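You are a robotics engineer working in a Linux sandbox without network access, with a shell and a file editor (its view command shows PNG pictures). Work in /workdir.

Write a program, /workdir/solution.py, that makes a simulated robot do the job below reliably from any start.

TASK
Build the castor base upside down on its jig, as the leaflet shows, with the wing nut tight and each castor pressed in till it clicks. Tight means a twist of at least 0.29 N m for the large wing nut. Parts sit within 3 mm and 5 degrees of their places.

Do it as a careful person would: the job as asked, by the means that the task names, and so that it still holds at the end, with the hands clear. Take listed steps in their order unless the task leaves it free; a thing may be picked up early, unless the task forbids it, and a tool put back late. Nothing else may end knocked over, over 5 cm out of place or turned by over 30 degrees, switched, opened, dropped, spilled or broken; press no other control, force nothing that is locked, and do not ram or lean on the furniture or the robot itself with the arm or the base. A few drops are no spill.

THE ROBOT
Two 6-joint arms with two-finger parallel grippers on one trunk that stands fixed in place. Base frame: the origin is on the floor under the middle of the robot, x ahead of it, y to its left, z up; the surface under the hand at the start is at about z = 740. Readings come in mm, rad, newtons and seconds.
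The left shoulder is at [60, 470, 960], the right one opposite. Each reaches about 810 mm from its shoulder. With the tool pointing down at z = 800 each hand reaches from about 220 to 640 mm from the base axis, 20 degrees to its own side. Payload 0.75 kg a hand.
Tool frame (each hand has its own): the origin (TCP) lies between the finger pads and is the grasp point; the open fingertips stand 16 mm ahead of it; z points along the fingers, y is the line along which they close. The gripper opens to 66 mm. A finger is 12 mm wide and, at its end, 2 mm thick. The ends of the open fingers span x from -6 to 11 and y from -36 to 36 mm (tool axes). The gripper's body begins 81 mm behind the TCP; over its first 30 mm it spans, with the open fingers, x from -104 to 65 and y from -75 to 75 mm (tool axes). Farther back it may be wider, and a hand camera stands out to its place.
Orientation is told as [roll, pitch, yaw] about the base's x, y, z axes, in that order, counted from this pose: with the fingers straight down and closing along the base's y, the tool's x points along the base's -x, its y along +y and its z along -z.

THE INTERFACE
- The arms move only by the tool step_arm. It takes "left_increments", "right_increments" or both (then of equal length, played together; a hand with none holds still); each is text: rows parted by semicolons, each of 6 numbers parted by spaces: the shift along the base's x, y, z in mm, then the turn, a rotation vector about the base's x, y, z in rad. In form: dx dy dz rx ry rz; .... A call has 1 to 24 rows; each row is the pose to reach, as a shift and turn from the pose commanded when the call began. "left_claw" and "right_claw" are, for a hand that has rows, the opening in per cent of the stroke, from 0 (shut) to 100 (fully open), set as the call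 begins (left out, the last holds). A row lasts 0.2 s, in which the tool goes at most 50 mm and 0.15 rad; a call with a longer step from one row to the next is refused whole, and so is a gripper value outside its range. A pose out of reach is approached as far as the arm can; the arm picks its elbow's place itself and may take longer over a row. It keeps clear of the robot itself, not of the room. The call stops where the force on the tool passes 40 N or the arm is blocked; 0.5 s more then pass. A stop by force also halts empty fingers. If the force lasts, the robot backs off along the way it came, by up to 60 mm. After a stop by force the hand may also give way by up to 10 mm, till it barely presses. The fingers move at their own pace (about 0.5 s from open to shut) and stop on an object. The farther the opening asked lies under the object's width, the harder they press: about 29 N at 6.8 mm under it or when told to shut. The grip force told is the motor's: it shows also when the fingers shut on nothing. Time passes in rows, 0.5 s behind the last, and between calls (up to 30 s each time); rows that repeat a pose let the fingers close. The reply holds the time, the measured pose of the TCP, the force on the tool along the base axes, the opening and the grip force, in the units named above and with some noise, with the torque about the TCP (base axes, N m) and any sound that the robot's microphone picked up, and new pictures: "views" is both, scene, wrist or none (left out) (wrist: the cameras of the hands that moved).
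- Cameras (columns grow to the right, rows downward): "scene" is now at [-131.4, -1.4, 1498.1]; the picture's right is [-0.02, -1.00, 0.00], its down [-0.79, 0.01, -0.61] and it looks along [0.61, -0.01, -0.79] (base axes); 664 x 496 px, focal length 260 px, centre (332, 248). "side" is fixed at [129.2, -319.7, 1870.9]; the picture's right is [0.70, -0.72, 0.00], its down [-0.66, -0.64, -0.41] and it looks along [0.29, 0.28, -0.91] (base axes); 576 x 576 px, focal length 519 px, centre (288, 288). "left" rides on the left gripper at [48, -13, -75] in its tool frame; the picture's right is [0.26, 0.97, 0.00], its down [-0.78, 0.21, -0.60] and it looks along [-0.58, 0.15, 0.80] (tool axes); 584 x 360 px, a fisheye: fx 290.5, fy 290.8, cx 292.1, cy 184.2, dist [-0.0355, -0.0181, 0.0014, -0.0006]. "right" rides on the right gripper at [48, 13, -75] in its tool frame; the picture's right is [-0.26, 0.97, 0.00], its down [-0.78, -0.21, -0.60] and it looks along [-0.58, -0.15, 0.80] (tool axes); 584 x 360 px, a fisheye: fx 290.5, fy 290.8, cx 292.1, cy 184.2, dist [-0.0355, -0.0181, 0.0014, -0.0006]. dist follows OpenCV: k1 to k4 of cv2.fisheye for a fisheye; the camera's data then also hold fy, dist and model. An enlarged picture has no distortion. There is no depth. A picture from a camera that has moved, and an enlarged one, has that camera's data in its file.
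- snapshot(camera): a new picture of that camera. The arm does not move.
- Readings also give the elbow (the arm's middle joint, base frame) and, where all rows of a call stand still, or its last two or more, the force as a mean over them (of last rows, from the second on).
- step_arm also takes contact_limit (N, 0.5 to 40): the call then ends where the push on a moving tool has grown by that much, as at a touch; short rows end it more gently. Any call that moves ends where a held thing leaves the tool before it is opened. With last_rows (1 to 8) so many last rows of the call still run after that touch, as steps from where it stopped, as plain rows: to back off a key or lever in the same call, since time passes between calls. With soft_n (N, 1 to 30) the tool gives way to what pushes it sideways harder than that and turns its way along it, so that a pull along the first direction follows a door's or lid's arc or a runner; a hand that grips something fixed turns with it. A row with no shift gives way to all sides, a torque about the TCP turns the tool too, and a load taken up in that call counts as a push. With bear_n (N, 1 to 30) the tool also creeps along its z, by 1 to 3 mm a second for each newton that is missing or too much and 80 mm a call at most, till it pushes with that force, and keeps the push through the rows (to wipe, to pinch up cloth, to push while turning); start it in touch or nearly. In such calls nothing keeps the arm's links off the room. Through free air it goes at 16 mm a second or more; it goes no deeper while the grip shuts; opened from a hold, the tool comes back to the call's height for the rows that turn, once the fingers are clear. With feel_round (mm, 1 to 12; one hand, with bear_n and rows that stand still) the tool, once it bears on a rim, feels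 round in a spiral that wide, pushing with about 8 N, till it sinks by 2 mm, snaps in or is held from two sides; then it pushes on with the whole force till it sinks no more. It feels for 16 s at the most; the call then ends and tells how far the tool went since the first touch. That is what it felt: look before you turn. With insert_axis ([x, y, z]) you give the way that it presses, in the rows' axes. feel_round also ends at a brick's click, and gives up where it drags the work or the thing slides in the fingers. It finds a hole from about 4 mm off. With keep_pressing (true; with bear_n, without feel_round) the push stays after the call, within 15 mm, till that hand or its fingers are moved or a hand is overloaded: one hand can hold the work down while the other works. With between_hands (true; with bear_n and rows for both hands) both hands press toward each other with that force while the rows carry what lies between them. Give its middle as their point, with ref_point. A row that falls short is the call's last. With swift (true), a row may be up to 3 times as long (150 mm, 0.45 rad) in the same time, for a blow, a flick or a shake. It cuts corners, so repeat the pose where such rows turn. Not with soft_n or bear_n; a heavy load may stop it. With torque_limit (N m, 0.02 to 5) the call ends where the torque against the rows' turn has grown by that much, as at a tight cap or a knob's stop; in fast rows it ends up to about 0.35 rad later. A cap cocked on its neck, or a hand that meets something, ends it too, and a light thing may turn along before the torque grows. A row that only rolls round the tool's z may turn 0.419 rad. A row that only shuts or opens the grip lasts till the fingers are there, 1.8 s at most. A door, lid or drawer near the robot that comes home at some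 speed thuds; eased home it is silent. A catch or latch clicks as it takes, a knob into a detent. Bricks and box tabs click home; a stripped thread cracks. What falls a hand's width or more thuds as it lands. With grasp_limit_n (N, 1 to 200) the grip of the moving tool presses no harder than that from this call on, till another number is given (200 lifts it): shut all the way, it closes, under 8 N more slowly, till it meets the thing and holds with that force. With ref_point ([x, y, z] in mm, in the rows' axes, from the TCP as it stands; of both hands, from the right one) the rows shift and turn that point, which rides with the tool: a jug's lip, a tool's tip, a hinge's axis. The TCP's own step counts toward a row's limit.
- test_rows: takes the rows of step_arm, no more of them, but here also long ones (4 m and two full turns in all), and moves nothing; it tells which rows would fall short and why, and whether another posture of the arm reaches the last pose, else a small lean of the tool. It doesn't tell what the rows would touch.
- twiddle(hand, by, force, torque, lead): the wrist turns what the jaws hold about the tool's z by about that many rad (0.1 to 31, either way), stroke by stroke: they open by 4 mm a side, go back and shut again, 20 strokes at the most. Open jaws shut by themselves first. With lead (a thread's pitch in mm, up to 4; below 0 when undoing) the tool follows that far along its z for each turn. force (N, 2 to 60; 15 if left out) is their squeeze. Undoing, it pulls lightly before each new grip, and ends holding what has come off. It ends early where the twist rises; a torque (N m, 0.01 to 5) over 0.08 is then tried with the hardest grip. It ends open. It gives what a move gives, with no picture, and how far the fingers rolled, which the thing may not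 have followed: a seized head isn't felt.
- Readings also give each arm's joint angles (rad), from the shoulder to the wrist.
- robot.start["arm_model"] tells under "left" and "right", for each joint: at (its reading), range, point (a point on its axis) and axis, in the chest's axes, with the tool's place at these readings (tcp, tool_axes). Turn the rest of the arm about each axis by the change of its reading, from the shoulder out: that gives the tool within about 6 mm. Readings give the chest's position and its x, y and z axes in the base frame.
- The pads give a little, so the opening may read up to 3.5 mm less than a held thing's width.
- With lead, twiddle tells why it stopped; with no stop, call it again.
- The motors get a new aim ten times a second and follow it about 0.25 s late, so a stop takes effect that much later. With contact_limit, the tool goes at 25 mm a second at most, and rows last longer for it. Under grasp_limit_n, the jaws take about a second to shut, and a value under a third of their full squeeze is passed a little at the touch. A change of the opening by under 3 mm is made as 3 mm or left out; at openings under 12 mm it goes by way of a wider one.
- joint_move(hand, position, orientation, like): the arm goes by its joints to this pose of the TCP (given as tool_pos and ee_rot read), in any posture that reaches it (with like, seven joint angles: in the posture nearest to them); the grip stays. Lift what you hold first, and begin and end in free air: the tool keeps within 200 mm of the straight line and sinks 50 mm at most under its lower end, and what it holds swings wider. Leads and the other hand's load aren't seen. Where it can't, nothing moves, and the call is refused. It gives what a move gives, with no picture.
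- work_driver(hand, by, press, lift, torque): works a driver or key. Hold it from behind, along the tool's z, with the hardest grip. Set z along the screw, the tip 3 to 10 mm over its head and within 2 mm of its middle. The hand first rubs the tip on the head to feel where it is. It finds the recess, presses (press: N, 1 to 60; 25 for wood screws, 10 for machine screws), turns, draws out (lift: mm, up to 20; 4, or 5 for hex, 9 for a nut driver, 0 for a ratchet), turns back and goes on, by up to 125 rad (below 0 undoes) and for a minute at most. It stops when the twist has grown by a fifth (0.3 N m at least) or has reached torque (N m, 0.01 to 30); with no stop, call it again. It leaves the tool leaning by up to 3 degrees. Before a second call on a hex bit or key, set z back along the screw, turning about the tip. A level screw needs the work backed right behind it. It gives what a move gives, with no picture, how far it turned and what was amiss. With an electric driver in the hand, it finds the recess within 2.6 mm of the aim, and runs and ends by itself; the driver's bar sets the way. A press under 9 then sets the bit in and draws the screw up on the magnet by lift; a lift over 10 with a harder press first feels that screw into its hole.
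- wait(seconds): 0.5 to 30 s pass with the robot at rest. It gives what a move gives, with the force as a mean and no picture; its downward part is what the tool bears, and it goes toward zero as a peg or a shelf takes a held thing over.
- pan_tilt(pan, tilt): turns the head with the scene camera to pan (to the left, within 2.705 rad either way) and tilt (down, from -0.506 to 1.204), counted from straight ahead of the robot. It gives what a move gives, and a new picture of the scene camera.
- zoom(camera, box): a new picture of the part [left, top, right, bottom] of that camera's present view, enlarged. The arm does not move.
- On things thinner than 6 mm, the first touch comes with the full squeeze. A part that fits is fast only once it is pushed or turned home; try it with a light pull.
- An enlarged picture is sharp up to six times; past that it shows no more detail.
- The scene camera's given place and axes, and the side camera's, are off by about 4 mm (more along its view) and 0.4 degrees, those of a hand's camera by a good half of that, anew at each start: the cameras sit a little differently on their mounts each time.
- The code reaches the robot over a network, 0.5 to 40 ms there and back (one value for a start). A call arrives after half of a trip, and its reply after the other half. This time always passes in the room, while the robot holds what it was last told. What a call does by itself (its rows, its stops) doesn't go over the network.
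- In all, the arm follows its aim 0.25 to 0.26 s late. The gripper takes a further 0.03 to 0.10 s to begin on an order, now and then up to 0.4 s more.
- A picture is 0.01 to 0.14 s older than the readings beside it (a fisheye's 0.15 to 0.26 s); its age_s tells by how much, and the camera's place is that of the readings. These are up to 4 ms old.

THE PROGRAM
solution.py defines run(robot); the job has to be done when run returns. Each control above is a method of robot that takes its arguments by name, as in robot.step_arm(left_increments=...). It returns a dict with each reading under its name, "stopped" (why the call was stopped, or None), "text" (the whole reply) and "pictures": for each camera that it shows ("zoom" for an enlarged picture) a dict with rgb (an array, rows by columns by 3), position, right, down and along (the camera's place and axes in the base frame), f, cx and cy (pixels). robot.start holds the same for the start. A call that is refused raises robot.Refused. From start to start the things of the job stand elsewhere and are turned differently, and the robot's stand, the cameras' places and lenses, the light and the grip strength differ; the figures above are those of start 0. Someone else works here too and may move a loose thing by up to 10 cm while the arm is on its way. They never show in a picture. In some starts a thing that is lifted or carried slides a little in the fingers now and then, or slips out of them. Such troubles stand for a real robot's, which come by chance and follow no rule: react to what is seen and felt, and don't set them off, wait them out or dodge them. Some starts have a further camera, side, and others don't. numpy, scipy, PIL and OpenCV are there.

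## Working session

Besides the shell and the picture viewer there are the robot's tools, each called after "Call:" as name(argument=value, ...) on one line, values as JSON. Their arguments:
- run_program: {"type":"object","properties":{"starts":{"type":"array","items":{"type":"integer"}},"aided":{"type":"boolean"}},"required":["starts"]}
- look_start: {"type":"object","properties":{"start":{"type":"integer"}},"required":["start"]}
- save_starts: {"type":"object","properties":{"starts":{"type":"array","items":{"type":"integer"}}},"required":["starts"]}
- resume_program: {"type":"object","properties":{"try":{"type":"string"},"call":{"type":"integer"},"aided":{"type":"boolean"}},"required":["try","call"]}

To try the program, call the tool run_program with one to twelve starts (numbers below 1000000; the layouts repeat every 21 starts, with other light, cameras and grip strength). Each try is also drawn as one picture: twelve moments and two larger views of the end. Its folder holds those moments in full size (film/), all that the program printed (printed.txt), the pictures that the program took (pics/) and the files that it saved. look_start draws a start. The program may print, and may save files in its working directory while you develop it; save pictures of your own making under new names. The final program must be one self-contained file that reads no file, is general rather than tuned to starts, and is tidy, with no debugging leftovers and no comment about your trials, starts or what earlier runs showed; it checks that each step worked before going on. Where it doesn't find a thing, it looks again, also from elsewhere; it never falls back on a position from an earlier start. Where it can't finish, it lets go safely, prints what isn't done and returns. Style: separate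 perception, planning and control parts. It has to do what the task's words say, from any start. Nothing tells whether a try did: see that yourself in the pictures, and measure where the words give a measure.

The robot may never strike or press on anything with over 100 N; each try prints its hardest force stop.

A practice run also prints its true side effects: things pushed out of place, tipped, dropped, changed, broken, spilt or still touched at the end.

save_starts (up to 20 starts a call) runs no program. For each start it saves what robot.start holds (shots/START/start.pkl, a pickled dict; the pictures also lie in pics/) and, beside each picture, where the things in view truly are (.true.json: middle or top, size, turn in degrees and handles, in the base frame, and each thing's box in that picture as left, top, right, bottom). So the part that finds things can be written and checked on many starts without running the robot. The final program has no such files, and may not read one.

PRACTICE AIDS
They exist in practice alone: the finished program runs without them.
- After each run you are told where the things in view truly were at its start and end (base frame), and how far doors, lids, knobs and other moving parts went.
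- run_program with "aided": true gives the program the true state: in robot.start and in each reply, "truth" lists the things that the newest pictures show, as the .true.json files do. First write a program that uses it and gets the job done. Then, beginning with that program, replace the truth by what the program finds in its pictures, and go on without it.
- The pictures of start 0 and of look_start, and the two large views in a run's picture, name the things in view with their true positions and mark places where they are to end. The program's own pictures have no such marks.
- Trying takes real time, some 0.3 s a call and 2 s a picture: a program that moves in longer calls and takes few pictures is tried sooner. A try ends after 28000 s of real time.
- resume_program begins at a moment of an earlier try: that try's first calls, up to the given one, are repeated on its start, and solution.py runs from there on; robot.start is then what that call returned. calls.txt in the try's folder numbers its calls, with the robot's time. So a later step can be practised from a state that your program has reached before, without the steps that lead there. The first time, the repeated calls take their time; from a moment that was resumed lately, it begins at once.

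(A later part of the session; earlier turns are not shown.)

```bash
cd /workdir; cat src/40_arm.py; cat dev/exp_w.py
```

```text
# ======================================================================================
# Control
# ======================================================================================

class Trouble(Exception):
    """A step that did not go as planned."""


class Stopped(Trouble):
    """A move that the robot ended early."""


class Mislaid(Trouble):
    """A part that is not where it was thought to be."""

    def __init__(self, body):
        super().__init__(f"the {body.shape.name} is not where it was")
        self.body = body


class Replan(Trouble):
    """A step that has to be planned anew from what a closer look has shown."""


class Arm:
    """One arm: where it truly is, and how its soft joints are brought where they should be."""

    PLAY = np.array([0.05, 0.15, 0.35, 0.1, 0.15, 0.12]) * DEG      # of the joints' friction
    GIVE = np.array([0, 2, 1, 3, 2, 0]) * 1e-3 * DEG                # sag for each mm of lever
    STALL = 4.2 * DEG           # the lag of a shoulder that is too weak to rise
    STROKE = 66.0

    def __init__(self, rig, side):
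        self.rig, self.side = rig, side
        start = rig.robot.start
        self.chain = Chain(start["arm_model"][side], start["chest position"])
        self.read(start)
        self.lens = View(start["pictures"][side])
        self.mount = inverse(self.chain.reading(self.q)) @ self.lens.told
        self.load = None
        self.bias = np.zeros(6)                     # where the joints rest, beyond their sag
        self.aim = self.q - self.sag(self.q)        # the joint angles that were last commanded
        self.synced = False                         # whether those are known, not just guessed

    def read(self, reply):
        side = self.side
        axes = Rotation.from_euler("xyz", reply[side + "_ee_rot"]).as_matrix() @ DOWN
        coarse = np.array(reply[side + "_joint angles"])[Chain.JOINTS]
        fine = self.chain.angles(frame(axes, reply[side + "_tool_pos"]))
        self.q = fine if abs(fine - coarse).max() < 0.02 else coarse
        self.opening = reply[side + "_grip_width"]

    @property
    def pose(self):
        return self.chain.forward(self.q)

    @property
    def mass(self):
        return GRIPS[self.load.shape].mass if self.load else 0.0

    @property
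    def reserve(self):
        return self.chain.reserve(self.q, self.mass)

    def points(self, *openings):
        """Points all over the hand and its load, in the tool's frame."""
        points = hand_points(self.chain, self.opening, *openings)
        return np.r_[points, self.load.cloud] if self.load else points

    def sag(self, q):
        return self.bias - self.chain.jacobian(q)[2] * (self.GIVE + GRAVITY * self.mass / Chain.STIFFNESS)

    def play(self, q):
        """By how much each joint trails its aim. The shoulder's friction grows with its burden."""
        return self.PLAY * [1, 1 + abs(self.chain.burden(q, self.mass)) / 2, 1, 1, 1, 1]

    def send(self, aims, opening=None):
        """Commands a row for each set of joint angles."""
        options = {} if opening is None else {self.side + "_claw": float(min(100 * opening / self.STROKE, 100))}
        for first in range(0, len(aims), 24):
            chunk, origin = np.clip(aims[first:first + 24], *self.chain.stops), self.chain.reading(self.aim)
            rows = [difference(self.chain.reading(aim), origin) for aim in chunk]
            options[self.side + "_increments"] = "; ".join(
                " ".join(f"{value:.5f}" for value in row) for row in rows)
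            reply = self.rig.call("step_arm", **options)
            if reply["stopped"] or "out of reach" in reply["text"]:
                self.lose_aim()
                raise Stopped(f"the {self.side} arm stopped: {reply['stopped'] or 'out of reach'}")
            self.aim = chunk[-1]

    def lose_aim(self):
        """Takes up from the readings, after the robot has changed the commanded pose itself."""
        self.aim, self.synced = self.q - self.sag(self.q), False

    def sync(self, q=None):
        """Commands a pose outright, in free air, so that the steps from it are known again."""
        q = self.q if q is None else q
        aim = q - self.sag(q) + self.bias
        pose = self.chain.reading(aim)
        angles = Rotation.from_matrix(pose[:3, :3] @ DOWN).as_euler("xyz")
        reply = self.rig.call("joint_move", hand=self.side, position=pose[:3, 3].tolist(),
                              orientation=angles.tolist(), like=np.insert(aim, 2, 0).tolist())
        self.aim, self.bias, self.synced = aim, np.zeros(6), True
        if reply["stopped"] or abs(self.q - q).max() > 0.1:
            self.lose_aim()

    def follow(self, path, opening=None, rest=0, free=True):
        """Takes the joints along a list of angles, leading each by what its friction holds back.

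        rest is the number of rows to stand still after that; free says that the hand ends in
        free air, where the way the joints trail tells how far they sag.
        """
        aims, play = [self.aim], self.play(self.q)
        held, way = self.q.copy(), np.zeros(6)
        lead = np.clip(self.aim - self.q + self.sag(self.q), -play, play)
        for goal in path:
            way, play = np.where(abs(goal - held) > 0.04 * DEG, np.sign(goal - held), 0), self.play(goal)
            held, lead = np.where(way, goal, held), np.where(way, way * play, lead * 0.5)
            aims += self.rows_between(aims[-1], goal - self.sag(goal) + lead)
        self.send(aims[1:] + aims[-1:] * rest, opening)
        lag = self.q - self.aim
        if lag[1] + lag[2] / 2 > self.STALL and self.reserve < 1.5:
            self.chain.strength -= max(self.reserve + 0.1, 0)
            self.sync()
        elif free:
            trailing = self.sag(self.q) - lag
            expected = np.where(way, way * play, np.clip(trailing, -play, play))
            step = np.clip((expected - trailing) * 0.55, -0.4 * DEG, 0.4 * DEG)
            self.bias = np.clip(self.bias + step, -2 * DEG, 2 * DEG)

    def rows_between(self, old, new):
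        """Aims from old to new, so many that no row is too long. A burdened shoulder rises slowly."""
        rate = max(0.012, (self.chain.reserve(np.array([old, new]), self.mass).min() - 0.3) / 20)
        count = max(1, math.ceil((old - new)[1] / rate))
        while True:
            aims = np.linspace(old, new, count + 1)
            poses = self.chain.reading(aims)
            steps = np.array([difference(a, b) for a, b in zip(poses[1:], poses)])
            excess = max(np.linalg.norm(steps[:, :3], axis=1).max() / 48,
                         np.linalg.norm(steps[:, 3:], axis=1).max() / 0.145,
                         abs(new - old).max() / count / 0.25)
            if excess <= 1:
                return list(aims[1:])
            count = max(count + 1, int(count * excess))

    def line(self, goal, pace=30.0, **options):
        """Takes the tool straight to a pose, by pace in each row."""
        start = self.pose
        step = difference(goal, start)
        count = max(1, math.ceil(max(norm(step[:3]) / pace, norm(step[3:]) / 0.11)))
        self.trace([blend(start, goal, (k + 1) / count) for k in range(count)], **options)

    def trace(self, poses, **options):
        """Takes the tool through some poses that lie close together."""
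        path = [self.q]
        for pose in poses:
            path.append(self.chain.toward(pose, path[-1], self.mass))
            miss = difference(pose, self.chain.forward(path[-1]))
            if norm(miss[:3]) > 4 or norm(miss[3:]) > 12 * DEG or abs(path[-1] - path[-2]).max() > 1.5:
                raise Trouble(f"a move of the {self.side} arm is out of reach")
        self.follow(path[1:], **options)

    def settle(self, goal, across=0.6, along=1.5, lean=0.6 * DEG, tries=5, point=(0, 0, 0)):
        """Nudges the joints till a point of the tool is at its place in the goal."""
        lean *= 4 if self.reserve < 0 else 1
        for count in range(tries + 1):
            miss = apply(goal, point) - apply(self.pose, point)
            if (norm(miss[:2]) < across and abs(miss[2]) < along
                    and norm(difference(goal, self.pose)[3:]) < lean):
                return True
            if count < tries:
                self.follow([self.q + self.nudge(goal, point, across, along, lean)])
        return False

    def nudge(self, goal, point, across, along, lean):
        """The joints' step toward a goal, leaving alone those that need not move."""
        pose, jacobian = self.pose, self.chain.jacobian(self.q)
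        jacobian[:3] += np.cross(jacobian[3:].T, pose[:3, :3] @ point).T
        miss = np.r_[apply(goal, point) - apply(pose, point), difference(goal, pose)[3:]]
        scale = 1 / np.array([across, across, along, lean, lean, lean])
        jacobian, miss = jacobian * scale[:, None], miss * scale
        jitter = np.linalg.norm(jacobian * (self.play(self.q) * 0.25 + 0.025 * DEG), axis=0) ** 2
        best, least, weak = np.zeros(6), math.inf, self.reserve < 0
        for moving in map(np.array, itertools.product((False, True), repeat=6)):
            if moving.any():
                step = np.zeros(6)
                step[moving] = np.linalg.lstsq(jacobian[:, moving], miss, rcond=None)[0]
                cost = norm(jacobian @ step - miss) ** 2 + jitter[moving].sum() * 0.3
                if cost < least and abs(step).max() < 0.3 and not (weak and step[1] < 0):
                    best, least = step, cost
        return best

    def catch_up(self, goal):
        """Shifts the aim by what the tool lacks to a pose, against a steady push or sag."""
        lack = self.chain.toward(goal, self.q, self.mass) - self.q
        self.send(self.rows_between(self.aim, self.aim + lack.clip(-3 * DEG, 3 * DEG)))

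    def press(self, goal, point, force):
        """Aims so far beyond a pose that a point of the tool, held up there, bears straight down."""
        q = self.chain.solve(goal)
        jacobian = self.chain.jacobian(q)
        torques = -force * (jacobian[2] + np.cross(jacobian[3:].T, goal[:3, :3] @ point)[:, 2]) / 1000
        flex, play = torques / Chain.STIFFNESS, self.play(q)
        aim = q - self.sag(q) + flex + np.clip(flex, -play, play)
        self.send([*np.linspace(self.aim, aim, 4)[1:], aim])

    def relax(self):
        """Stops bearing on what the hand touches."""
        self.follow([self.q], free=False)

    def roll(self, angle, opening=None, pause=0):
        """Rolls the hand to an angle about the tool's z, after a pause of so many rows for the fingers."""
        aim = np.r_[self.aim[:5], angle * self.chain.signs[5]]
        aims = np.linspace(self.aim, aim, 2 + int(abs(aim - self.aim)[5] / 0.4))[1:]
        self.send([self.aim] * pause + list(aims), opening)

    @property
    def rolled(self):
        """The roll that was commanded, and the one that was reached."""
        return self.aim[5] * self.chain.signs[5], self.q[5] * self.chain.signs[5]

    def grip(self, opening):
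        self.send([self.aim] * 2, opening)

    def unload(self):
        """Lets go of the load where it is."""
        load, self.load = self.load, None
        self.relax()
        self.grip(load.opening)

    def fingers(self):
        """The fingers as bodies in the tool's frame."""
        return [Body(shift(0, side * self.opening / 2, 0), shape=FINGERS[side]) for side in (1, -1)]

    def pixels(self, tool, points):
        """Where some points lie in the wide picture of the hand's camera, with the tool at a pose."""
        local = apply(inverse(tool @ self.mount), points)
        return unit(local[..., :2]) * np.arccos(unit(local)[..., 2:]) * self.lens.f * 0.985 + self.lens.centre

    def margin(self, tool, point):
        """How many pixels inside that picture a point lies."""
        pixel = self.pixels(tool, point)
        return min(*pixel, *(self.lens.size - pixel))

    def picture(self, points=None):
        """An enlarged picture from the hand's camera that takes in some points, or the fingers."""
        camera, box = self.pose @ self.mount, np.array([[92.0, 0.0], [492.0, 360.0]])
        if points is not None:
            pixels, size = self.pixels(self.pose, points), self.lens.size
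            middle = (pixels.min(0) + pixels.max(0)) / 2
            half = np.minimum(np.maximum(np.ptp(pixels, axis=0) / 2, 55), [200, size[1] / 2])
            middle = np.clip(middle, half, size - half)
            box = np.array([middle - half, middle + half])
        reply = self.rig.call("zoom", camera=self.side, box=box.ravel().round(1).tolist())
        view = View(reply["pictures"]["zoom"], Body(camera))
        view.covers = [(b.shape, inverse(self.mount) @ b.pose, True) for b in self.fingers()]
        return view


class Rig:
    """The robot: both arms and the head."""

    def __init__(self, robot):
        self.robot, self.head, self.snaps = robot, None, 0
        self.arms = [Arm(self, "left"), Arm(self, "right")]

    def call(self, control, **arguments):
        try:
            reply = getattr(self.robot, control)(**arguments)
        except self.robot.Refused as refusal:
            raise Trouble(f"{control} was refused: {refusal}") from refusal
        if "left_tool_pos" in reply:
            self.snaps += str(reply.get("heard")).count("snap")
            for arm in self.arms:
                arm.read(reply)
        return reply

    def head_view(self):
        """One sharp picture of all the work top, out of enlarged parts of the head's."""
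        self.head = self.head or View(self.call("pan_tilt", pan=0, tilt=0.85)["pictures"]["scene"])
        pixels = self.head.project([*itertools.product((220, 900), (-760, 620), [TABLE]), (970, 0, TABLE + 270)])
        low, high = np.maximum(pixels.min(0), 0), np.minimum(pixels.max(0), self.head.size)
        tile = self.head.size / min(6, 1500 / self.head.f)
        firsts = map(np.linspace, low, high - tile, np.ceil((high - low) / tile).astype(int))
        return View(stitch([self.call("zoom", camera="scene", box=np.r_[first, first + tile].tolist())["pictures"]["zoom"]
                            for first in map(np.array, itertools.product(*firsts))]))
@hooked(Worker,'finish')
def _(old,w,ins):
    if ins.shape is not WASHER: return old(w,ins)
    rng=np.random.default_rng(1)
    for k in range(9):
        note('ENTERED',k,ins.miss)
        if Proxy.me.n>560: break
        ins.arm.line(raised(ins.arm.pose,ins.fitting.entry+9-ins.miss[2]),pace=4)
        ins.arm.line(shift(*rng.uniform(-12,12,2),8)@ins.arm.pose,pace=8,rest=1)
        ins.look(); ins.enter()
    raise KeyboardInterrupt
WasherInsertion.TRIES=4
```

```bash
cd /workdir; cat src/12_fittings.py; grep -n -i -A22 "def washer\|^WASHER" src/11_parts.py | head -80; cat src/32_grips.py; cat dev/n.sh; cat dev/dbg.py
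```

```text
@dataclasses.dataclass
class Fitting:
    """How a kind of part goes in. Heights are those of the part over its seat."""

    count: int
    seat: np.ndarray            # in the frame of its support
    support: Shape
    entry: float                # where its leading end meets the mouth
    end: float                  # where the hand takes it before letting go
    play: float                 # how far off the middle its leading end may be at the mouth
    bite: float = 4.0           # how far past the mouth it has to go to count as entered
    tip: tuple = (0, 0, 0)      # the leading end, in the part's frame
    lead: tuple = (0, 0, 0)     # how far off the middle it is offered, to the side where it cannot jam
    spins: int = 24             # in how many turns about its z it may be offered


FITTINGS = {                    # in the leaflet's order
    LEG: Fitting(5, shift(LEG_SEAT, 0, SLOT_FLOOR), HUB, 40, -5, 0.5, tip=(-82, 0, 0), lead=(0.8, 0, 0), spins=1),
    DISC: Fitting(1, shift(0, 0, HUB_TOP), HUB, STUD_TOP - HUB_TOP, -3, 0.7),
    WASHER: Fitting(1, shift(0, 0, HUB_TOP + DISC_TOP), HUB, STUD_TOP - HUB_TOP - DISC_TOP, 7.5, 0.6, bite=2),
    NUT: Fitting(1, shift(0, 0, STUD_TOP - 1.5), HUB, 2, -4, 0.6, bite=-0.5),
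    BUSH: Fitting(5, shift(SOCKET, 0, SOCKET_TOP + FLANGE - BUSH_TOP), LEG, BUSH_TOP - FLANGE, 6, 0.8),
    CASTOR: Fitting(5, shift(SOCKET, 0, SOCKET_TOP + FLANGE), LEG, STEM, 0, 0.7, tip=(0, 0, -STEM))}


def support_pose(shape, slot):
    """The frame, in the hub's, that the seat of a part in one of the five slots is given in."""
    station = turn(EZ, slot * 72 * DEG)
    return station @ FITTINGS[LEG].seat if FITTINGS[shape].support is LEG else station


def seat_pose(shape, slot):
    return support_pose(shape, slot) @ FITTINGS[shape].seat
153:WASHER_TOP, WASHER_REST = 2.5, 22.3                 # its thickness, and its height on its stand
154-
155-
156:def washer_shape():
157-    washer = Shape(1.5, "washer")
158-    washer.ring(15, WASHER_TOP)
159-    washer.ring(15, 0, -1)
160-    washer.ring(5.3, WASHER_TOP, outward=-1)
161-    for k in range(6):
162-        washer.block((5.3, 14), (-5.3, 5.3), (0, WASHER_TOP), turn(EZ, k * math.pi / 3))
163-    return washer
164-
165-
166-def stand_shape():
167-    """The washer's stand."""
168-    stand = Shape(2.0, "stand")
169-    stand.board(21.85, 21.85, 0, 11.75)
170-    stand.wall(11.5, 11.75, WASHER_REST)
171-    stand.drum(11.5, 11.75, WASHER_REST)
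172-    stand.ring(4.6, 30.3)
173-    stand.drum(4.6, WASHER_REST, 30.3, sides=10)
174-    return stand
175-
176-
177-def peg_board_shape():
178-    board = Shape(4.0, "peg board")
--
235:WASHER, STAND, DISC = washer_shape(), stand_shape(), disc_shape()
236-PEG_BOARD, RACK, JIG, LEAFLET = peg_board_shape(), rack_shape(), jig_shape(), leaflet_shape()


NEVER = math.inf


def fan(point, closings, approach, tilts, width, room, cost=0.0, seating=lambda axes: NEVER, swivels=False):
    """Grips on a point: closing along each of some lines, coming in at each tilt about that line.

    room is how much wider than the part the fingers open; seating gives, for the tool's axes in
    the part's frame, what it costs more to put the part in with that grip; swivels says that
    the grip is on a castor's wheel, about which its fork can swing.
    """
    for closing, tilt, side in itertools.product(closings, tilts, (1, -1)):
        along = rot(np.asarray(closing) * tilt * DEG) @ approach
        axes = np.c_[np.cross(side * closing, along), side * closing, along]
        yield frame(axes, point - axes @ PAD), width, min(width + room, 66), cost, seating(axes), swivels


def spokes(angles, axis=EZ, first=EY):
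    return [rot(axis * angle * DEG) @ first for angle in angles]


def from_above(extra=0.0, camera_on_top=0.4):
    """A seating cost that favours the hand's camera looking in under the part."""
    return lambda axes: extra + (axes[2, 0] > 0.05) * camera_on_top if axes[2, 2] < -0.6 else NEVER


class Grips:
    """The ways to hold a kind of part of some mass (kg); the other fields have an entry for each grip."""

    def __init__(self, *fans, mass=0.0):
        self.mass = mass
        fields = map(np.array, zip(*itertools.chain(*fans)))
        self.poses, self.widths, self.openings, self.costs, self.seating, self.swivels = fields

    def rate(self, space, chain, poses, among=None):
        """The cost of each grip (columns) on a part at each of some poses (rows)."""
        among = np.ones(len(self.poses), bool) if among is None else among
        costs = np.full((len(poses), len(among)), NEVER)
        tools = (poses[:, None] @ self.poses[among]).reshape(-1, 4, 4)
        jaws = (np.tile(field[among], len(poses)) for field in (self.openings, self.widths))
        costs[:, among] = space.rate(chain, tools, *jaws, self.mass).reshape(len(poses), -1)
        return costs


def leg_grips():
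    def head_in_sight(extra):
        return lambda axes: extra + 1.5 * axes[0, 2] ** 2 if axes[0, 0] > 0 else NEVER
    tilts = range(-35, 36, 7)
    for room, cost in ((22, 0), (12, 0.7)):
        yield fan((-45, 0, 24), [EY], -EZ, tilts, 34.6, room, cost, head_in_sight(0))
        yield fan((-20, 0, 22), [EY], -EZ, tilts, 32.6, room, cost, head_in_sight(0.6))
        yield fan((8, 0, 20), [EY], -EZ, tilts, 30.3, room, cost)
        yield fan((SOCKET, 0, 26), spokes((-30, 0, 30)), -EZ, range(-30, 31, 15), 33.9, room, cost + 1.5)
    for tilt in range(-48, 49, 12):     # the socket's rim, for a leg that lies crosswise and far off
        height = 29 + 4.3 * math.cos(tilt * DEG) + 5.3 * abs(math.sin(tilt * DEG))
        yield fan((SOCKET, 0, height), spokes(range(45, 136, 15)), -EZ, [tilt], 33.9, 16, 3.0)


def castor_grips():
    def stem_in_sight(extra):
        return lambda axes: extra if axes[2, 0] < 0 else NEVER
    for side in (1, -1):
        for tilt, extra in ((28, 1.0), (35, 0), (40, 0.1), (45, 0.4)):      # the fork: firm enough to press
            yield fan(AXLE - 2 * EZ, [EX], side * EY, [-side * tilt], 45.4, 19, 0, stem_in_sight(extra))
        yield fan(AXLE - 2 * EZ, [EX], side * EY, -side * np.arange(-30, 16, 15), 45.4, 19)
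        yield fan(AXLE - side * 15.5 * EY, spokes(range(0, 180, 15), EY, EX), side * EY,
                  range(-60, 61, 15), 40, 16, 0.3, swivels=True)            # a wheel's tread
    yield fan(AXLE, [EY], -EZ, range(0, 360, 15), 42.4, 18, 0.3, swivels=True)      # the wheels' faces


def bush_grips():
    around = spokes(range(0, 180, 15))
    yield fan((0, 0, 23.5), around, -EZ, (-54, -47, -40, *range(-32, 33, 8), 40, 47, 54), 25, 17, 0, from_above())
    yield fan((0, 0, 23.5), around, -EZ, range(-36, 37, 18), 25, 8, 0.7, from_above())
    yield fan((0, 0, 23.5), around, -EZ, (-80, -64, 64, 80), 25, 17, 0.3)
    yield fan((0, 0, 9), around, EZ, (-50, -35, 0, 35, 50), 16, 20, 0.5)


def nut_grips():
    for room, cost in ((20, 0), (10, 0.7)):
        yield fan((0, 0, 9), spokes((-15, 0, 15)), -EZ, range(-40, 41, 8), 23, room, cost, from_above())
        yield fan((0, 0, 9), spokes((-30, 30)), -EZ, range(-24, 25, 8), 23, room, cost + 0.2, from_above())
    yield fan((0, 0, 19), [EX], -EZ, range(0, 360, 12), 49.6, 16, 1.0, from_above(1.0))
    for x in (-19, 19):                 # one wing, where there is no room for more
        yield fan((x, 0, 20), [EY], -EZ, range(-45, 46, 15), 4.7, 10, 2.0)


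def washer_grips():
    around = spokes(range(0, 180, 15))
    yield fan((0, 0, -0.3), around, -EZ, range(-32, 33, 8), 30, 18, 0, from_above())
    yield fan((0, 0, 1), around, -EZ, (-105, -90, -75, -60, 60, 75, 90, 105), 30, 18, 1.0)       # for one on edge
    for tilt in range(-32, 33, 8):      # for a washer that lies flat: with the fingertips just clear
        height = 4.3 * math.cos(tilt * DEG) + 5.3 * abs(math.sin(tilt * DEG)) + 0.3
        yield fan((0, 0, height), around, -EZ, [tilt], 30, 18, 3.5, from_above())


def disc_grips():
    for step, tilts in ((15, range(-42, 43, 6)), (5, (-54, -51, -48, 48, 51, 54))):
        yield fan((0, 0, 12), spokes(range(0, 180, step)), -EZ, tilts, 40, 18, 0, from_above(camera_on_top=3))


GRIPS = {
    LEG: Grips(*leg_grips(), mass=0.25), DISC: Grips(*disc_grips(), mass=0.4), WASHER: Grips(*washer_grips()),
    NUT: Grips(*nut_grips()), BUSH: Grips(*bush_grips()), CASTOR: Grips(*castor_grips(), mass=0.06)}
#!/bin/bash
# n.sh run lo hi [extra-exclude]: compact notes
awk -F'[][ ]' -v lo=$2 -v hi=$3 '$2+0>=lo && $2+0<=hi' /workdir/runs/$1/notes.txt | grep -v "${4:-zzzz}" | sed 's/ cpu [0-9.]*//; s/  */ /g; s/\[ /[/g; s/the commanded pose is now.*//; s/ loose .*//' | cut -c1-${5:-190}
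LOG=[]
class Proxy:
    def __init__(s,robot,n=0): s._r=robot; s.start=robot.start; s.Refused=robot.Refused; s.n=n; s.t=robot.start.get('t',0); Proxy.me=s; s.last={}; s.peak=0
    def __getattr__(s,name):
        if name.startswith('_'): raise AttributeError(name)
        def call(**k):
            try: r=getattr(s._r,name)(**k)
            except s.Refused as e: LOG.append(dict(name=name,args=k,refused=str(e))); note('REFUSED',name,str(e)[:200]); raise
            s.n+=1; s.t=r.get('t',s.t)
            keep={a:b for a,b in r.items() if a not in('pictures','arm_model')}
            if 'left_tool_pos' in r: s.last=keep
            if r.get('stopped'): note('STOP',r['stopped'])
            if r.get('heard'): note('HEARD',r['heard'])
            LOG.append(dict(name=name,args=k,reply=keep,n=s.n,where=[f.name for f in traceback.extract_stack() if f.name not in('hook','<lambda>')][-9:-2])); return r
        return call
def note(*a):
    line='[%d %.0fs] '%(Proxy.me.n,Proxy.me.t)+' '.join(('%.2f'%x if isinstance(x,(float,np.floating)) else str(x)) for x in a)
    with open('notes.txt','a') as f: f.write(line+'\n')
def hooked(owner,name):
    def deco(f):
        old=owner[name] if isinstance(owner,dict) else getattr(owner,name)
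        def hook(*a,**k): return f(old,*a,**k)
        if isinstance(owner,dict): owner[name]=hook
        else: setattr(owner,name,hook)
    return deco
def force(arm): return np.array(Proxy.me.last[arm.side+'_ft_force'])
DEPTH=[0]; SEEN=[]
@hooked(globals(),'locate')
def _(old,view,shape,poses,*a):
    b=old(view,shape,poses,*a); SEEN.append((b or Body(poses[0],shape=shape),bool(b),poses[0])); return b
def watch(name):
    @hooked(Observer,name)
    def _(old,o,view,*a):
        top=not DEPTH[0]; n=Proxy.me.n; t=time.process_time()
        if top: os.makedirs('o',exist_ok=True); store((o,view,a),'o/%04d_%s.pkl'%(n,name)); SEEN.clear()
        DEPTH[0]+=1
        try: r=old(o,view,*a)
        finally: DEPTH[0]-=1
        if top:
            if name in('overview','close_view'):
                sc=o.scene; bodies=sc.loose+sc.assembly()+sc.fixtures; im=overlay(view,bodies)
                note(name,'cpu %.1f'%(time.process_time()-t),'turned %.1f'%(sc.turned/DEG),'fitted',len(sc.fitted),'missing',{s.name:c for s,c in sc.missing().items() if c},'loose',[(b.shape.name[:4],*b.centre.round().astype(int).tolist()) for b in sc.loose])
            else:
                view.__dict__.setdefault('found',[]).extend(b for b,_,_ in SEEN)
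                if name=='find_nut' and r is not None: view.found.append(Body(o.scene.hub.pose@o.scene.fitted[NUT,0],shape=NUT))
                im=overlay(view,view.found)
                note('   ',name,*['%s %s s%.2f n%d d%s'%(b.shape.name,'' if ok else 'LOST',b.support,b.seen,difference(b.pose,g)*U) for b,ok,g in SEEN],'' if name not in('find_nut','seated_slot','confirm') else r,'cpu %.1f'%(time.process_time()-t))
                del_found=view.found
            os.makedirs('s',exist_ok=True); cv2.imwrite('s/%04d.jpg'%n,im[...,::-1],[1,88])
        return r
for _n in 'overview close_view refine find_load find_leg find_support seated_slot find_released find_nut confirm'.split(): watch(_n)
@hooked(Job,'step')
def _(old,j):
    os.makedirs('st',exist_ok=True); store(j,'st/%04d.pkl'%Proxy.me.n); pickle.dump(LOG,open('log.pkl','wb'))
    if UNTIL(j): raise KeyboardInterrupt
    try: return old(j)
    except Trouble as e: note('TROUBLE',type(e).__name__,str(e),[f.name for f in traceback.extract_tb(e.__traceback__) if f.name!='hook'][2:]); raise
@hooked(Calibration,'solve')
def _(old,c):
    r=old(c); note('cal',r,c.hub.pose[:3,3]); return r
@hooked(Worker,'carry_out')
def _(old,w,m): note('MOVE',m.arm.side,m.body.shape.name,m.body.centre,'cost %.1f'%m.cost,'staging' if m.staging else ''); old(w,m)
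@hooked(Worker,'grasp')
def _(old,w,arm,body,k):
    tool=body.pose@GRIPS[body.shape].poses[k]
    try: old(w,arm,body,k)
    finally: note('  grasp',k,'tilt %.0f'%(180-lean(arm.pose)/DEG),'q',np.array2string(arm.q,precision=2),'miss',difference(tool,arm.pose)*U,'width %.1f of %.1f'%(arm.opening,GRIPS[body.shape].widths[k]),'F',force(arm))
@hooked(Worker,'release')
def _(old,w,arm,e):
    note('  release',e[:3,3],'off',difference(arm.pose@arm.load.held,e)*U,'tilt %.0f'%(180-lean(arm.pose)/DEG),'q',np.array2string(arm.q,precision=2),'F',force(arm)); return old(w,arm,e)
@hooked(Insertion,'look')
def _(old,s,*a,**k): r=old(s,*a,**k); note('  look miss',s.miss,'rot',difference(s.arm.pose,s.tool(0))[3:]*57.3,'F',force(s.arm),'w %.1f'%s.arm.opening,'m %.0f'%s.arm.margin(s.arm.pose,s.mouth)); return r
@hooked(Arm,'press')
def _(old,arm,goal,point,f):
    try: old(arm,goal,point,f)
    finally: note('  press',f,'tip',apply(arm.pose,point)-apply(goal,point),'rot',difference(arm.pose,goal)[3:]*57.3,'F',force(arm))
@hooked(Worker,'turn_hub')
def _(old,w,a):
    t=w.scene.turned; note('TURN %.0f'%(a/DEG)); old(w,a); note('  turned %.1f -> %.1f'%(wrap(w.scene.turned-t)/DEG,w.scene.turned/DEG))
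@hooked(Spanner,'stroke')
def _(old,s,slowly):
    r=old(s,slowly); note('  stroke',slowly,r); return r
@hooked(Insertion,'slide')
def _(old,s,d): note('  slide'); old(s,d)
@hooked(Arm,'sync')
def _(old,arm,q=None):
    p,b=arm.pose,arm.bias/DEG; old(arm,q); note('  sync',arm.side,'moved',difference(arm.pose,p)*U,'bias was',b,'' if q is None else 'miss %s'%(difference(arm.pose,arm.chain.forward(q))*U),'strength %.1f res %.1f'%(arm.chain.strength,arm.reserve),arm.synced)
@hooked(Worker,'lift')
def _(old,w,arm):
    p=arm.pose; old(w,arm); note('  lift',difference(arm.pose,p)*U,'res %.2f'%arm.reserve)
@hooked(Scene,'adopt')
def _(old,s,b,slot): note('FITTED',b.shape.name,slot); old(s,b,slot)
RESUME=None; UNTIL=lambda j:False
@hooked(Job,'__init__')
def _(old,j,rig):
    if RESUME: j.__dict__.update(fetch(RESUME,Proxy.me).__dict__); AFTER(j)
    else: old(j,rig)
@hooked(Rig,'__init__')
def _(old,r,robot):
    if not RESUME: old(r,robot)
AFTER=lambda j:None
_run=run
def run(robot):
    try: _run(Proxy(robot,int(RESUME[-8:-4]) if RESUME else 0))
    except KeyboardInterrupt: pass
    except Exception: print(traceback.format_exc()[-900:]); note(traceback.format_exc())
    finally: pickle.dump(LOG,open('log.pkl','wb')); note('END')
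```

```bash
cd /workdir; cat src/33_plan.py; cat src/30_kin.py
```

```text
@dataclasses.dataclass
class Move:
    """Taking a loose part: to its seat, or to a staging place if there is one."""

    cost: float
    arm: "Arm"
    body: Body
    onward: np.ndarray          # for each grip, the cost of going on with it
    staging: "Staging" = None


class Staging:
    """The free places where a part may be put down, and the cost of going on from each."""

    PENALTY = 4.0               # for each time that a part is put down and taken again

    def __init__(self, scene, arms, body, finish):
        """finish has, for each arm, the cost of seating the part with each grip."""
        space, grips = Space(scene, [body]), GRIPS[body.shape]
        self.poses, self.costs = self.places(scene, space, arms, body)
        rates = {arm: grips.rate(space, arm.chain, self.poses) for arm in arms}
        self.onward = {arm: np.full(len(grips.poses), NEVER) for arm in arms}
        self.values = self.costs
        for _ in range(2 if len(self.poses) else 0):
            self.values = self.costs + self.PENALTY + np.min([
                (rates[arm] + grips.costs + np.minimum(finish[arm], self.onward[arm])).min(1)
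                for arm in arms], 0)
            self.onward = {arm: (rates[arm] + self.values[:, None]).min(0) for arm in arms}

    @staticmethod
    def places(scene, space, arms, body):
        """Some poses of the part on the bare work top, and what each costs for lack of room."""
        shape, grid = body.shape, Relief.grid()
        free = Relief.within(scene.top, 25) & (space.relief.height < TABLE + 1)
        room = cv2.distanceTransform(free.astype(np.uint8), cv2.DIST_L2, 5) * Relief.CELL
        spots = []
        for arm in arms:
            reach = np.linalg.norm((grid - arm.chain.shoulder)[..., :2], axis=-1)
            merit = np.minimum(room, shape.radius + 60) - 0.25 * np.maximum(abs(reach - 410) - 70, 0)
            merit[(room < min(shape.radius, 30) + 8) | (reach > 680)] = -np.inf
            for _ in range(4):
                if np.isfinite(merit.max()):
                    spots.append(grid[np.unravel_index(merit.argmax(), merit.shape)])
                    merit[np.linalg.norm(grid - spots[-1], axis=-1) < 70] = -np.inf
        rests = resting(shape, [*STAGING_UPS[shape], body.pose[2, :3]], 18)
        extra = np.where(np.arange(len(rests)) < len(rests) - 18, 0.0, 3.0)
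        poses = (shift(np.reshape(spots, (-1, 1, 3))) @ rests).reshape(-1, 4, 4)
        poses[:, :2, 3] -= (poses[:, :3, :3] @ shape.middle)[:, :2]
        least = room[Relief.cells(apply(poses, shape.cloud))].min(1)
        costs = np.tile(extra, len(spots)) + np.maximum(45 - least, 0) / 25
        return poses[least > 8], costs[least > 8]

    def best(self, space, arm, load):
        """Some places for a part as it is held, the best first. A round part may lie on any side."""
        spin = wrap(math.pi - 2 * heading(load.held[1])) / 2 if load.shape in (WASHER, BUSH) else 0
        poses = self.poses @ turn(EZ, spin)
        costs = space.rate(arm.chain, poses @ inverse(load.held), load.opening, load.width, arm.mass)
        costs += np.minimum(self.values, self.costs + 30)
        return [poses[k] for k in costs.argsort()[:8] if costs[k] < NEVER]


STAGING_UPS = {     # a washer is let go aslant, to keep the fingertips off the work top, and drops flat
    LEG: [EZ], DISC: [EZ], WASHER: [(0.8, 0, 1), (-0.8, 0, 1)], NUT: [EZ], BUSH: [EZ, (1, 0, 0.2)], CASTOR: [EY, -EY]}


class Planner:
    """Chooses the part, the arm, the grip and the seat, and how to turn the hub for them."""

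    STEP = 6 * DEG              # of the hub's turns

    def __init__(self, scene, arms):
        self.scene, self.arms = scene, arms
        self.sectors = {}
        self.tried = []         # the tool's pose at each grip that has not led to its end
        self.hints = []         # where parts were last seen that have gone from there

    def seats(self, shape):
        """The slot and the pose of each way in which a part may go into an empty seat."""
        spins = FITTINGS[shape].spins
        pairs = list(itertools.product(self.scene.empty(shape), turn(EZ, np.arange(spins) * 2 * math.pi / spins)))
        return ([slot for slot, _ in pairs],
                np.array([self.scene.hub.pose @ seat_pose(shape, slot) @ spin for slot, spin in pairs]))

    def seating_costs(self, space, arm, shape, seats):
        """The cost of each seat (rows) with each grip."""
        grips, poses = GRIPS[shape], raised(seats, max(FITTINGS[shape].end, 0))
        return grips.seating + grips.rate(space, arm.chain, poses, np.isfinite(grips.seating))

    def seat_for(self, arm, load):
        """The best slot and pose for a part as it is held, or None."""
        space, (slots, seats) = Space(self.scene), self.seats(load.shape)
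        tools = raised(seats, max(FITTINGS[load.shape].end, 0)) @ inverse(load.held)
        costs = space.rate(arm.chain, tools, load.opening, load.width, arm.mass)
        costs[np.isin(slots, [self.scene.slot_near(body) for body in self.scene.riders()])] = NEVER
        costs += 0.05 * abs(arm.chain.solve(tools) - arm.q).max(1)
        return (slots[costs.argmin()], seats[costs.argmin()]) if np.isfinite(costs).any() else None

    def taking_costs(self, body, arms, without=()):
        """For each arm, the cost of each grip on a loose part."""
        space, grips = Space(self.scene, [body, *without]), GRIPS[body.shape]
        costs, tools = grips.costs.astype(float), body.pose @ grips.poses
        for tool in self.tried:
            relative = inverse(tool) @ tools
            costs += 1.5 * ((np.linalg.norm(relative[:, :3, 3], axis=1) < 12) & (np.trace(relative, 0, 1, 2) > 3.85))
        return {arm: costs + grips.rate(space, arm.chain, body.pose[None])[0] for arm in arms}

    def grip_for(self, move, nearness):
        """The number of the best grip for a move, or None; nearness favours the present posture."""
        arm = move.arm
        costs = self.taking_costs(move.body, [arm])[arm] + move.onward
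        looks = arm.chain.solve(look_pose(move.body.pose @ GRIPS[move.body.shape].poses))
        costs += nearness * np.linalg.norm(looks - arm.q, axis=1)
        return costs.argmin() if np.isfinite(costs).any() else None

    def fitting_move(self, bodies):
        """The best next move toward seating one of some loose parts of a kind, or None."""
        shape, space = bodies[0].shape, Space(self.scene)
        seats = self.seats(shape)[1]
        finish = {arm: self.seating_costs(space, arm, shape, seats).min(0) for arm in self.arms}
        taking = {body: self.taking_costs(body, self.arms) for body in bodies if not self.scene.lying_on(body)}
        moves = [Move((costs[arm] + finish[arm]).min(), arm, body, finish[arm])
                 for body, costs in taking.items() for arm in self.arms]
        for body in sorted(taking, key=lambda body: min(costs.min() for costs in taking[body].values())):
            if not any(move.cost < Staging.PENALTY + 2 or move.staging for move in moves):
                moves += self.staging_moves(body, finish)
        moves = [move for move in moves if move.cost < NEVER]
        return min(moves, key=lambda move: move.cost) if moves else self.freeing_move(bodies)

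    def staging(self, body, finish=None):
        return Staging(self.scene, self.arms, body, finish or dict.fromkeys(self.arms, GRIPS[body.shape].seating))

    def staging_moves(self, body, finish=None):
        staging, taking = self.staging(body, finish), self.taking_costs(body, self.arms)
        moves = [Move((taking[arm] + staging.onward[arm]).min(), arm, body, staging.onward[arm], staging)
                 for arm in self.arms]
        return [move for move in moves if move.cost < NEVER]

    def clearing_move(self, body):
        """The best move that puts a part down elsewhere, where it is easy to take again; or None."""
        moves = [] if self.scene.lying_on(body) else self.staging_moves(body)
        return min(moves, key=lambda move: move.cost) if moves else None

    def freeing_move(self, bodies):
        """A move that takes away what lies on one of some parts or keeps the fingers off it."""
        for body in bodies:
            near = [other for other in self.scene.loose if other is not body
                    and norm(other.centre - body.centre) < other.shape.radius + body.shape.radius + 40]
            gains = {other: min(costs.min() for costs in self.taking_costs(body, self.arms, [other]).values())
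                     for other in near}
            for other in self.scene.lying_on(body) or sorted(near, key=gains.get):
                if move := self.clearing_move(other):
                    return move
        return None

    def freeing_turn(self, bodies):
        """One of some parts, and the turn of the hub that takes the legs out of the way to it; or None."""
        scene, options = self.scene, []
        for angle in np.array([18, -18, 36, -36]) * DEG:
            if self.push(angle):
                scene.turn_hub(angle)
                options += [(min(costs.min() for costs in self.taking_costs(body, self.arms).values()) + abs(angle),
                             body, angle) for body in bodies]
                scene.turn_hub(-angle)
        options = [option for option in options if option[0] < NEVER]
        return min(options, key=lambda option: option[0])[1:] if options else None

    def search_points(self):
        """The places to look at closely for a part that is missing, the likeliest first."""
        yield from self.hints[::-1][:2]
        places = [self.scene.centre + (x, y, 0) for y in range(-520, 521, 173) for x in (-170, 20, 190)]
        inside = Relief.within(self.scene.top, 0) & (self.scene.tall < TABLE + 100)
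        last = self.hints[-1] if self.hints else self.scene.centre
        yield from sorted((place for place in places if inside[Relief.cells(place)]), key=lambda place: norm(place - last))

    def sector(self, arm, shape):
        """An arm's strain at a seat, for each STEP of the seat's direction from the hub."""
        if (arm, shape) not in self.sectors:
            grips, fitting = GRIPS[shape], FITTINGS[shape]
            good = grips.seating < 0.5
            spins = turn(EZ, np.arange(0, fitting.spins, 2) * 2 * math.pi / fitting.spins)
            tools = seat_pose(shape, 0) @ spins[:, None] @ grips.poses[good]
            costs = grips.seating[good] + 1 + tools[..., 2, 2]
            self.sectors[arm, shape] = np.array([
                (costs + arm.chain.strain(arm.chain.solve(shift(self.scene.centre) @ turn(EZ, angle) @ tools))).min()
                for angle in np.arange(0, 2 * math.pi - 0.01, self.STEP)])
        return self.sectors[arm, shape]

    def hub_turn(self, bodies):
        """How far to turn the hub so that empty seats for these parts come within easy reach."""
        shape, scene = bodies[0].shape, self.scene
        if FITTINGS[shape].count == 1 or len(scene.empty(LEG)) == FITTINGS[LEG].count:
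            return 0.0
        arm = min(self.arms, key=lambda arm: min(norm(body.centre - arm.chain.shoulder) for body in bodies))
        sector = self.sector(arm, shape)
        turns = np.arange(-30, 31) * self.STEP
        angles = heading(scene.hub.pose[:, 0]) + turns[:, None] + np.array(scene.empty(shape)) * 72 * DEG
        excess = np.interp(angles, np.arange(len(sector)) * self.STEP, np.minimum(sector - sector.min(), 9),
                           period=2 * math.pi)
        if excess[turns == 0].min() < 1.0:
            return 0.0
        merit = (np.clip(1.6 - excess, 0, None) * (excess < 0.8)).sum(1) - 0.25 * abs(turns)
        merit -= 0.08 * abs(wrap(scene.turned + turns))
        for way in (1, -1):
            push = self.push(way * math.pi)
            merit -= np.where(turns * way > (abs(push.angle) if push else 0), 0.7 if push else NEVER, 0)
        return turns[merit.argmax()]

    def push(self, angle):
        """The fingertip's push on a leg that turns the hub by as much of an angle as it can; or None."""
        scene, way = self.scene, np.sign(angle)
        turns = turn(EZ, np.linspace(0, angle, 2 + int(abs(angle) / self.STEP)))
        pushes = []
        for arm, (shape, slot), radius, tilt, roll in itertools.product(
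                self.arms, scene.fitted, (165, 120), (0, 15, 30), (0, math.pi)):
            if shape is LEG:
                axes = rot(EY * tilt * DEG) @ DOWN @ rot(EZ * roll)
                flank = 18.03 - (radius - 59.5) * 0.0406 + 4.5 + (165 - radius) * 0.03
                tool = turn(EZ, slot * 72 * DEG) @ frame(axes, [radius, -way * flank, 36] - axes @ TIP)
                path = scene.hub.pose @ turns @ tool
                start = shift(scene.hub.pose[:3, :3] @ rot(EZ * slot * 72 * DEG) @ EY * -way * 17) @ path[0]
                q = arm.chain.solve(np.r_[[raised(start, 80)], path])
                jumps = abs(np.diff(q, axis=0)).max(1) > 0.7
                costs = np.maximum.accumulate(np.where(jumps, NEVER, arm.chain.strain(q[1:])))
                count = (costs < 2.5).sum() * arm.chain.allows(q[0])
                if count >= min(4, len(turns)):
                    done = angle * (count - 1) / (len(turns) - 1)
                    pushes.append(Push(costs[count - 1] * 0.1 + (165 - radius) / 200 - abs(done),
                                       arm, slot, done, start, path[:count]))
        space, bare = Space(scene), Space(scene, assembly=False)
        for push in sorted(pushes, key=lambda push: push.cost):
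            points = hand_points(push.arm.chain, 0)
            if (space.crowding(push.start[None], points)[0] < 1 and space.crowding(push.path[:1], points[points[:, 2] < -12])[0] < 3
                    and bare.crowding(push.path, points).max() < 3):
                return push
        return None

    def fork(self):
        """The arm and the least tilt with which it reaches the nut at ease."""
        for tilt in np.arange(8, 40) * DEG:
            for arm in self.arms:
                fork = Fork(arm, self.scene.centre, tilt)
                q = arm.chain.solve(np.array([fork.pose(STUD_TOP), fork.pose(STUD_TOP + 40)]))
                if q[0, 2] > 0.7 and arm.chain.allows(q).all():
                    return fork
        return None

    def brace(self, fork):
        """The other arm, a slot and a grip on its leg's end, well clear of the fork; or None."""
        arm = next(arm for arm in self.arms if arm is not fork.arm)
        swept = apply(fork.pose(STUD_TOP + 10) @ turn(EZ, np.arange(18) * 20 * DEG), hand_points(fork.arm.chain, 66))
        tree, points, options = KDTree(swept.reshape(-1, 3)), hand_points(arm.chain, 60), []
        grips = Grips(fan((SOCKET - 2, 0, 22), spokes((-20, 0, 20)), -EZ, range(-40, 41, 8), 33.9, 26))
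        for slot in range(FITTINGS[LEG].count):
            leg = self.scene.hub.pose @ seat_pose(LEG, slot)
            costs = grips.rate(Space(self.scene, assembly=False), arm.chain, leg[None])[0]
            for cost, grip in zip(costs, grips.poses):
                if cost < NEVER and (gap := tree.query(apply(leg @ grip, points))[0].min()) > 20:
                    options.append((cost + max(70 - gap, 0) / 15, slot, grip))
        return (arm, *min(options, key=lambda option: option[0])[1:]) if options else None


@dataclasses.dataclass
class Push:
    """Turning the hub by an angle, with shut fingers on the side of the leg in a slot."""

    cost: float
    arm: "Arm"
    slot: int
    angle: float
    start: np.ndarray           # the tool's pose a little off the leg
    path: np.ndarray


@dataclasses.dataclass
class Fork:
    """An arm that turns the nut with its fingers astride it, by rolling its tilted hand."""

    arm: "Arm"
    centre: np.ndarray
    tilt: float

    def pose(self, height):
        """The tool's pose, unrolled, with the fingertips about this high over the work top."""
        away = heading(self.centre - self.arm.chain.shoulder)
        axes = rot(EZ * away) @ rot(-EY * self.tilt) @ DOWN
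        return frame(axes, self.centre + (height + 5) * EZ - axes[:, 2] * (TIP[2] - 5 / math.cos(self.tilt)))

    def roll_for(self, nut):
        """The roll to start a stroke from: with the fingers square to the wings."""
        rolls = np.arange(-2.9, 0.3, 0.02)
        closing = (self.pose(0) @ turn(EZ, rolls))[:, :3, 1]
        return rolls[abs(closing @ nut[:3, 0]).argmin()]


# ======================================================================================
# Planning
# ======================================================================================

class Chain:
    """The kinematics of one arm: waist, shoulder, elbow, forearm roll, wrist pitch and roll.

    Joint angles are always the ones that the motors read; offsets and base say how the arm truly
    stands. The wrist is kept bent to one side, since the arm gets stuck where it is straight.
    Most methods take stacks of angles or poses as well.
    """

    UPPER, FORE, HAND = np.array([59.55, 0.0, 300.0]), 300.0, 199.75
    JOINTS = [0, 1, 3, 4, 5, 6]             # the readings have a seventh, unused, joint
    AXES = np.array([EZ, EY, EY, EZ, EY, EZ])
    CROSS = np.cross(np.eye(3), AXES[:, None])
    SPARE = np.array([0.05, 0.005, 0.25, 0.3, 0.03, 0.12])      # what a plan leaves of each range
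    STIFFNESS = np.array([50, 300, 300, 12.5, 115, 8.4])        # N m for each rad
    MASSES = np.array([0.82, 1.12, 0.44])   # kg, as if at the elbow, the wrist and the TCP

    def __init__(self, model, chest):
        self.shoulder = np.array(chest, float).round() + model["point"][1]
        self.outward = np.sign(self.shoulder[1])
        self.signs = np.where(self.AXES[:, 2] > 0, model["axis"][0][2], 1.0)
        self.stops = np.array(model["range"])[self.JOINTS].T + [[0.004], [-0.004]]
        self.low, self.high = self.stops + [[0.056], [-0.056]]
        self.high[1], self.low[2], self.low[4] = self.stops[1, 1], 0.3, 0.17
        self.offsets, self.base = np.zeros(6), np.eye(4)
        self.strength = 14.0                # the burden (N m) under which the shoulder can just rise

    def links(self, q):
        """The rotation after each joint, and the places of the elbow, the wrist and the TCP."""
        angles = (q * self.signs)[..., None, None]
        own = np.eye(3) + np.sin(angles) * self.CROSS + (1 - np.cos(angles)) * (self.CROSS @ self.CROSS)
        turns = list(itertools.accumulate(np.moveaxis(own, -3, 0), np.matmul))
        elbow = self.shoulder + turns[1] @ self.UPPER
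        wrist = elbow + turns[2][..., 2] * self.FORE
        return turns, elbow, wrist, wrist + turns[5][..., 2] * self.HAND

    def reading(self, q):
        """The pose that the robot reads at these joint angles."""
        turns, _, _, tcp = self.links(q)
        return frame(turns[5], tcp)

    def forward(self, q):
        """The true pose at these joint angles."""
        return self.base @ self.reading(q + self.offsets)

    def jacobian(self, q):
        turns, elbow, wrist, tcp = self.links(q)
        axes = np.einsum("jab,jb->ja", np.array(turns), self.AXES) * self.signs[:, None]
        return np.c_[np.cross(axes, tcp - np.array([self.shoulder] * 2 + [elbow] + [wrist] * 3)), axes].T

    def angles(self, reading):
        """The joint angles, elbow up, at which the robot reads a pose; stretched if it is too far."""
        wrist = reading[..., :3, 3] - reading[..., :3, 2] * self.HAND - self.shoulder
        (x, y, z), upper = np.moveaxis(wrist, -1, 0), norm(self.UPPER)
        cosine = (x * x + y * y + z * z - upper ** 2 - self.FORE ** 2) / (2 * upper * self.FORE)
        bend, crank = np.arccos(np.clip(cosine, -1, 1)), math.atan2(self.UPPER[0], self.UPPER[2])
        waist = np.arctan2(y, x)
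        slope = np.arctan2(np.hypot(x, y), z) - np.arctan2(np.sin(bend), upper / self.FORE + np.cos(bend))
        rest = turn(EY, -slope - bend) @ turn(EZ, -waist) @ reading
        return self.signs * np.stack([
            waist, slope - crank, bend + crank, np.arctan2(rest[..., 1, 2], rest[..., 0, 2]),
            np.arccos(np.clip(rest[..., 2, 2], -1, 1)), np.arctan2(rest[..., 2, 1], -rest[..., 2, 0])], -1)

    def solve(self, pose):
        """The joint angles for a true pose, whether they are within the ranges or not."""
        return self.angles(inverse(self.base) @ pose) - self.offsets

    def allows(self, q, spare=0.0):
        return ((q > self.low + spare) & (q < self.high - spare)).all(-1)

    def burden(self, q, mass):
        """The torque on the shoulder from the weight of the arm and of a mass in its hand."""
        turns, *places = self.links(q)
        levers = ((np.array(places) - self.shoulder) * turns[0][..., 0]).sum(-1)
        return GRAVITY * (self.MASSES + [0, 0, mass]) @ levers

    def reserve(self, q, mass):
        return self.strength - self.burden(q, mass)

    def toward(self, pose, last, mass):
        """The joint angles for a pose, coming from others near them.

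        Where a joint is at the end of its range or strength the rest stand in, and the tool leans.
        """
        q, weights = last + wrap(self.solve(pose) - last), np.array([1, 1, 1, 20, 20, 20])
        low, high = np.minimum(self.low - 0.03, last), np.maximum(np.minimum(self.high + 0.03, self.stops[1]), last)
        low[1] = last[1] if self.reserve(last, mass) < 0 else low[1]
        free = (q >= low) & (q <= high)
        if not free.all():
            q = np.where(free, last, np.clip(q, low, high))
            for _ in range(4):
                slopes = self.jacobian(q) * free * weights[:, None]
                step = np.linalg.lstsq(slopes, difference(pose, self.forward(q)) * weights, rcond=None)[0]
                q = np.clip(q + np.clip(step, -0.3, 0.3), low, high)
        return q

    def nearest(self, pose):
        """The joint angles for a pose or, if it is out of range, for one near it."""
        return self.toward(pose, np.clip(self.solve(pose), self.low - 0.03, np.minimum(self.high + 0.03, self.stops[1])), 0)

    def strain(self, q, mass=0.0):
        """How ill a posture suits fine work: stretched, twisted, burdened or near the end of a range."""
        room = np.minimum(q - self.low, self.high - q)
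        cost = ((np.maximum(1.15 - q[..., 2], 0) / 0.34) ** 2 + (q[..., 3] / 2.2) ** 2
                + (np.maximum(0.7 - q[..., 4], 0) / 0.3) ** 2 + (np.maximum(0.13 - room[..., 1], 0) / 0.07) ** 2
                + ((np.maximum(0.25 - room[..., 4:], 0) / 0.2) ** 2).sum(-1))
        if mass > 0.1:
            cost += np.clip((0.8 - self.reserve(q, mass)) / 0.45, 0, 1.8) ** 2
        return np.where(self.allows(q, self.SPARE), cost, np.inf)
```

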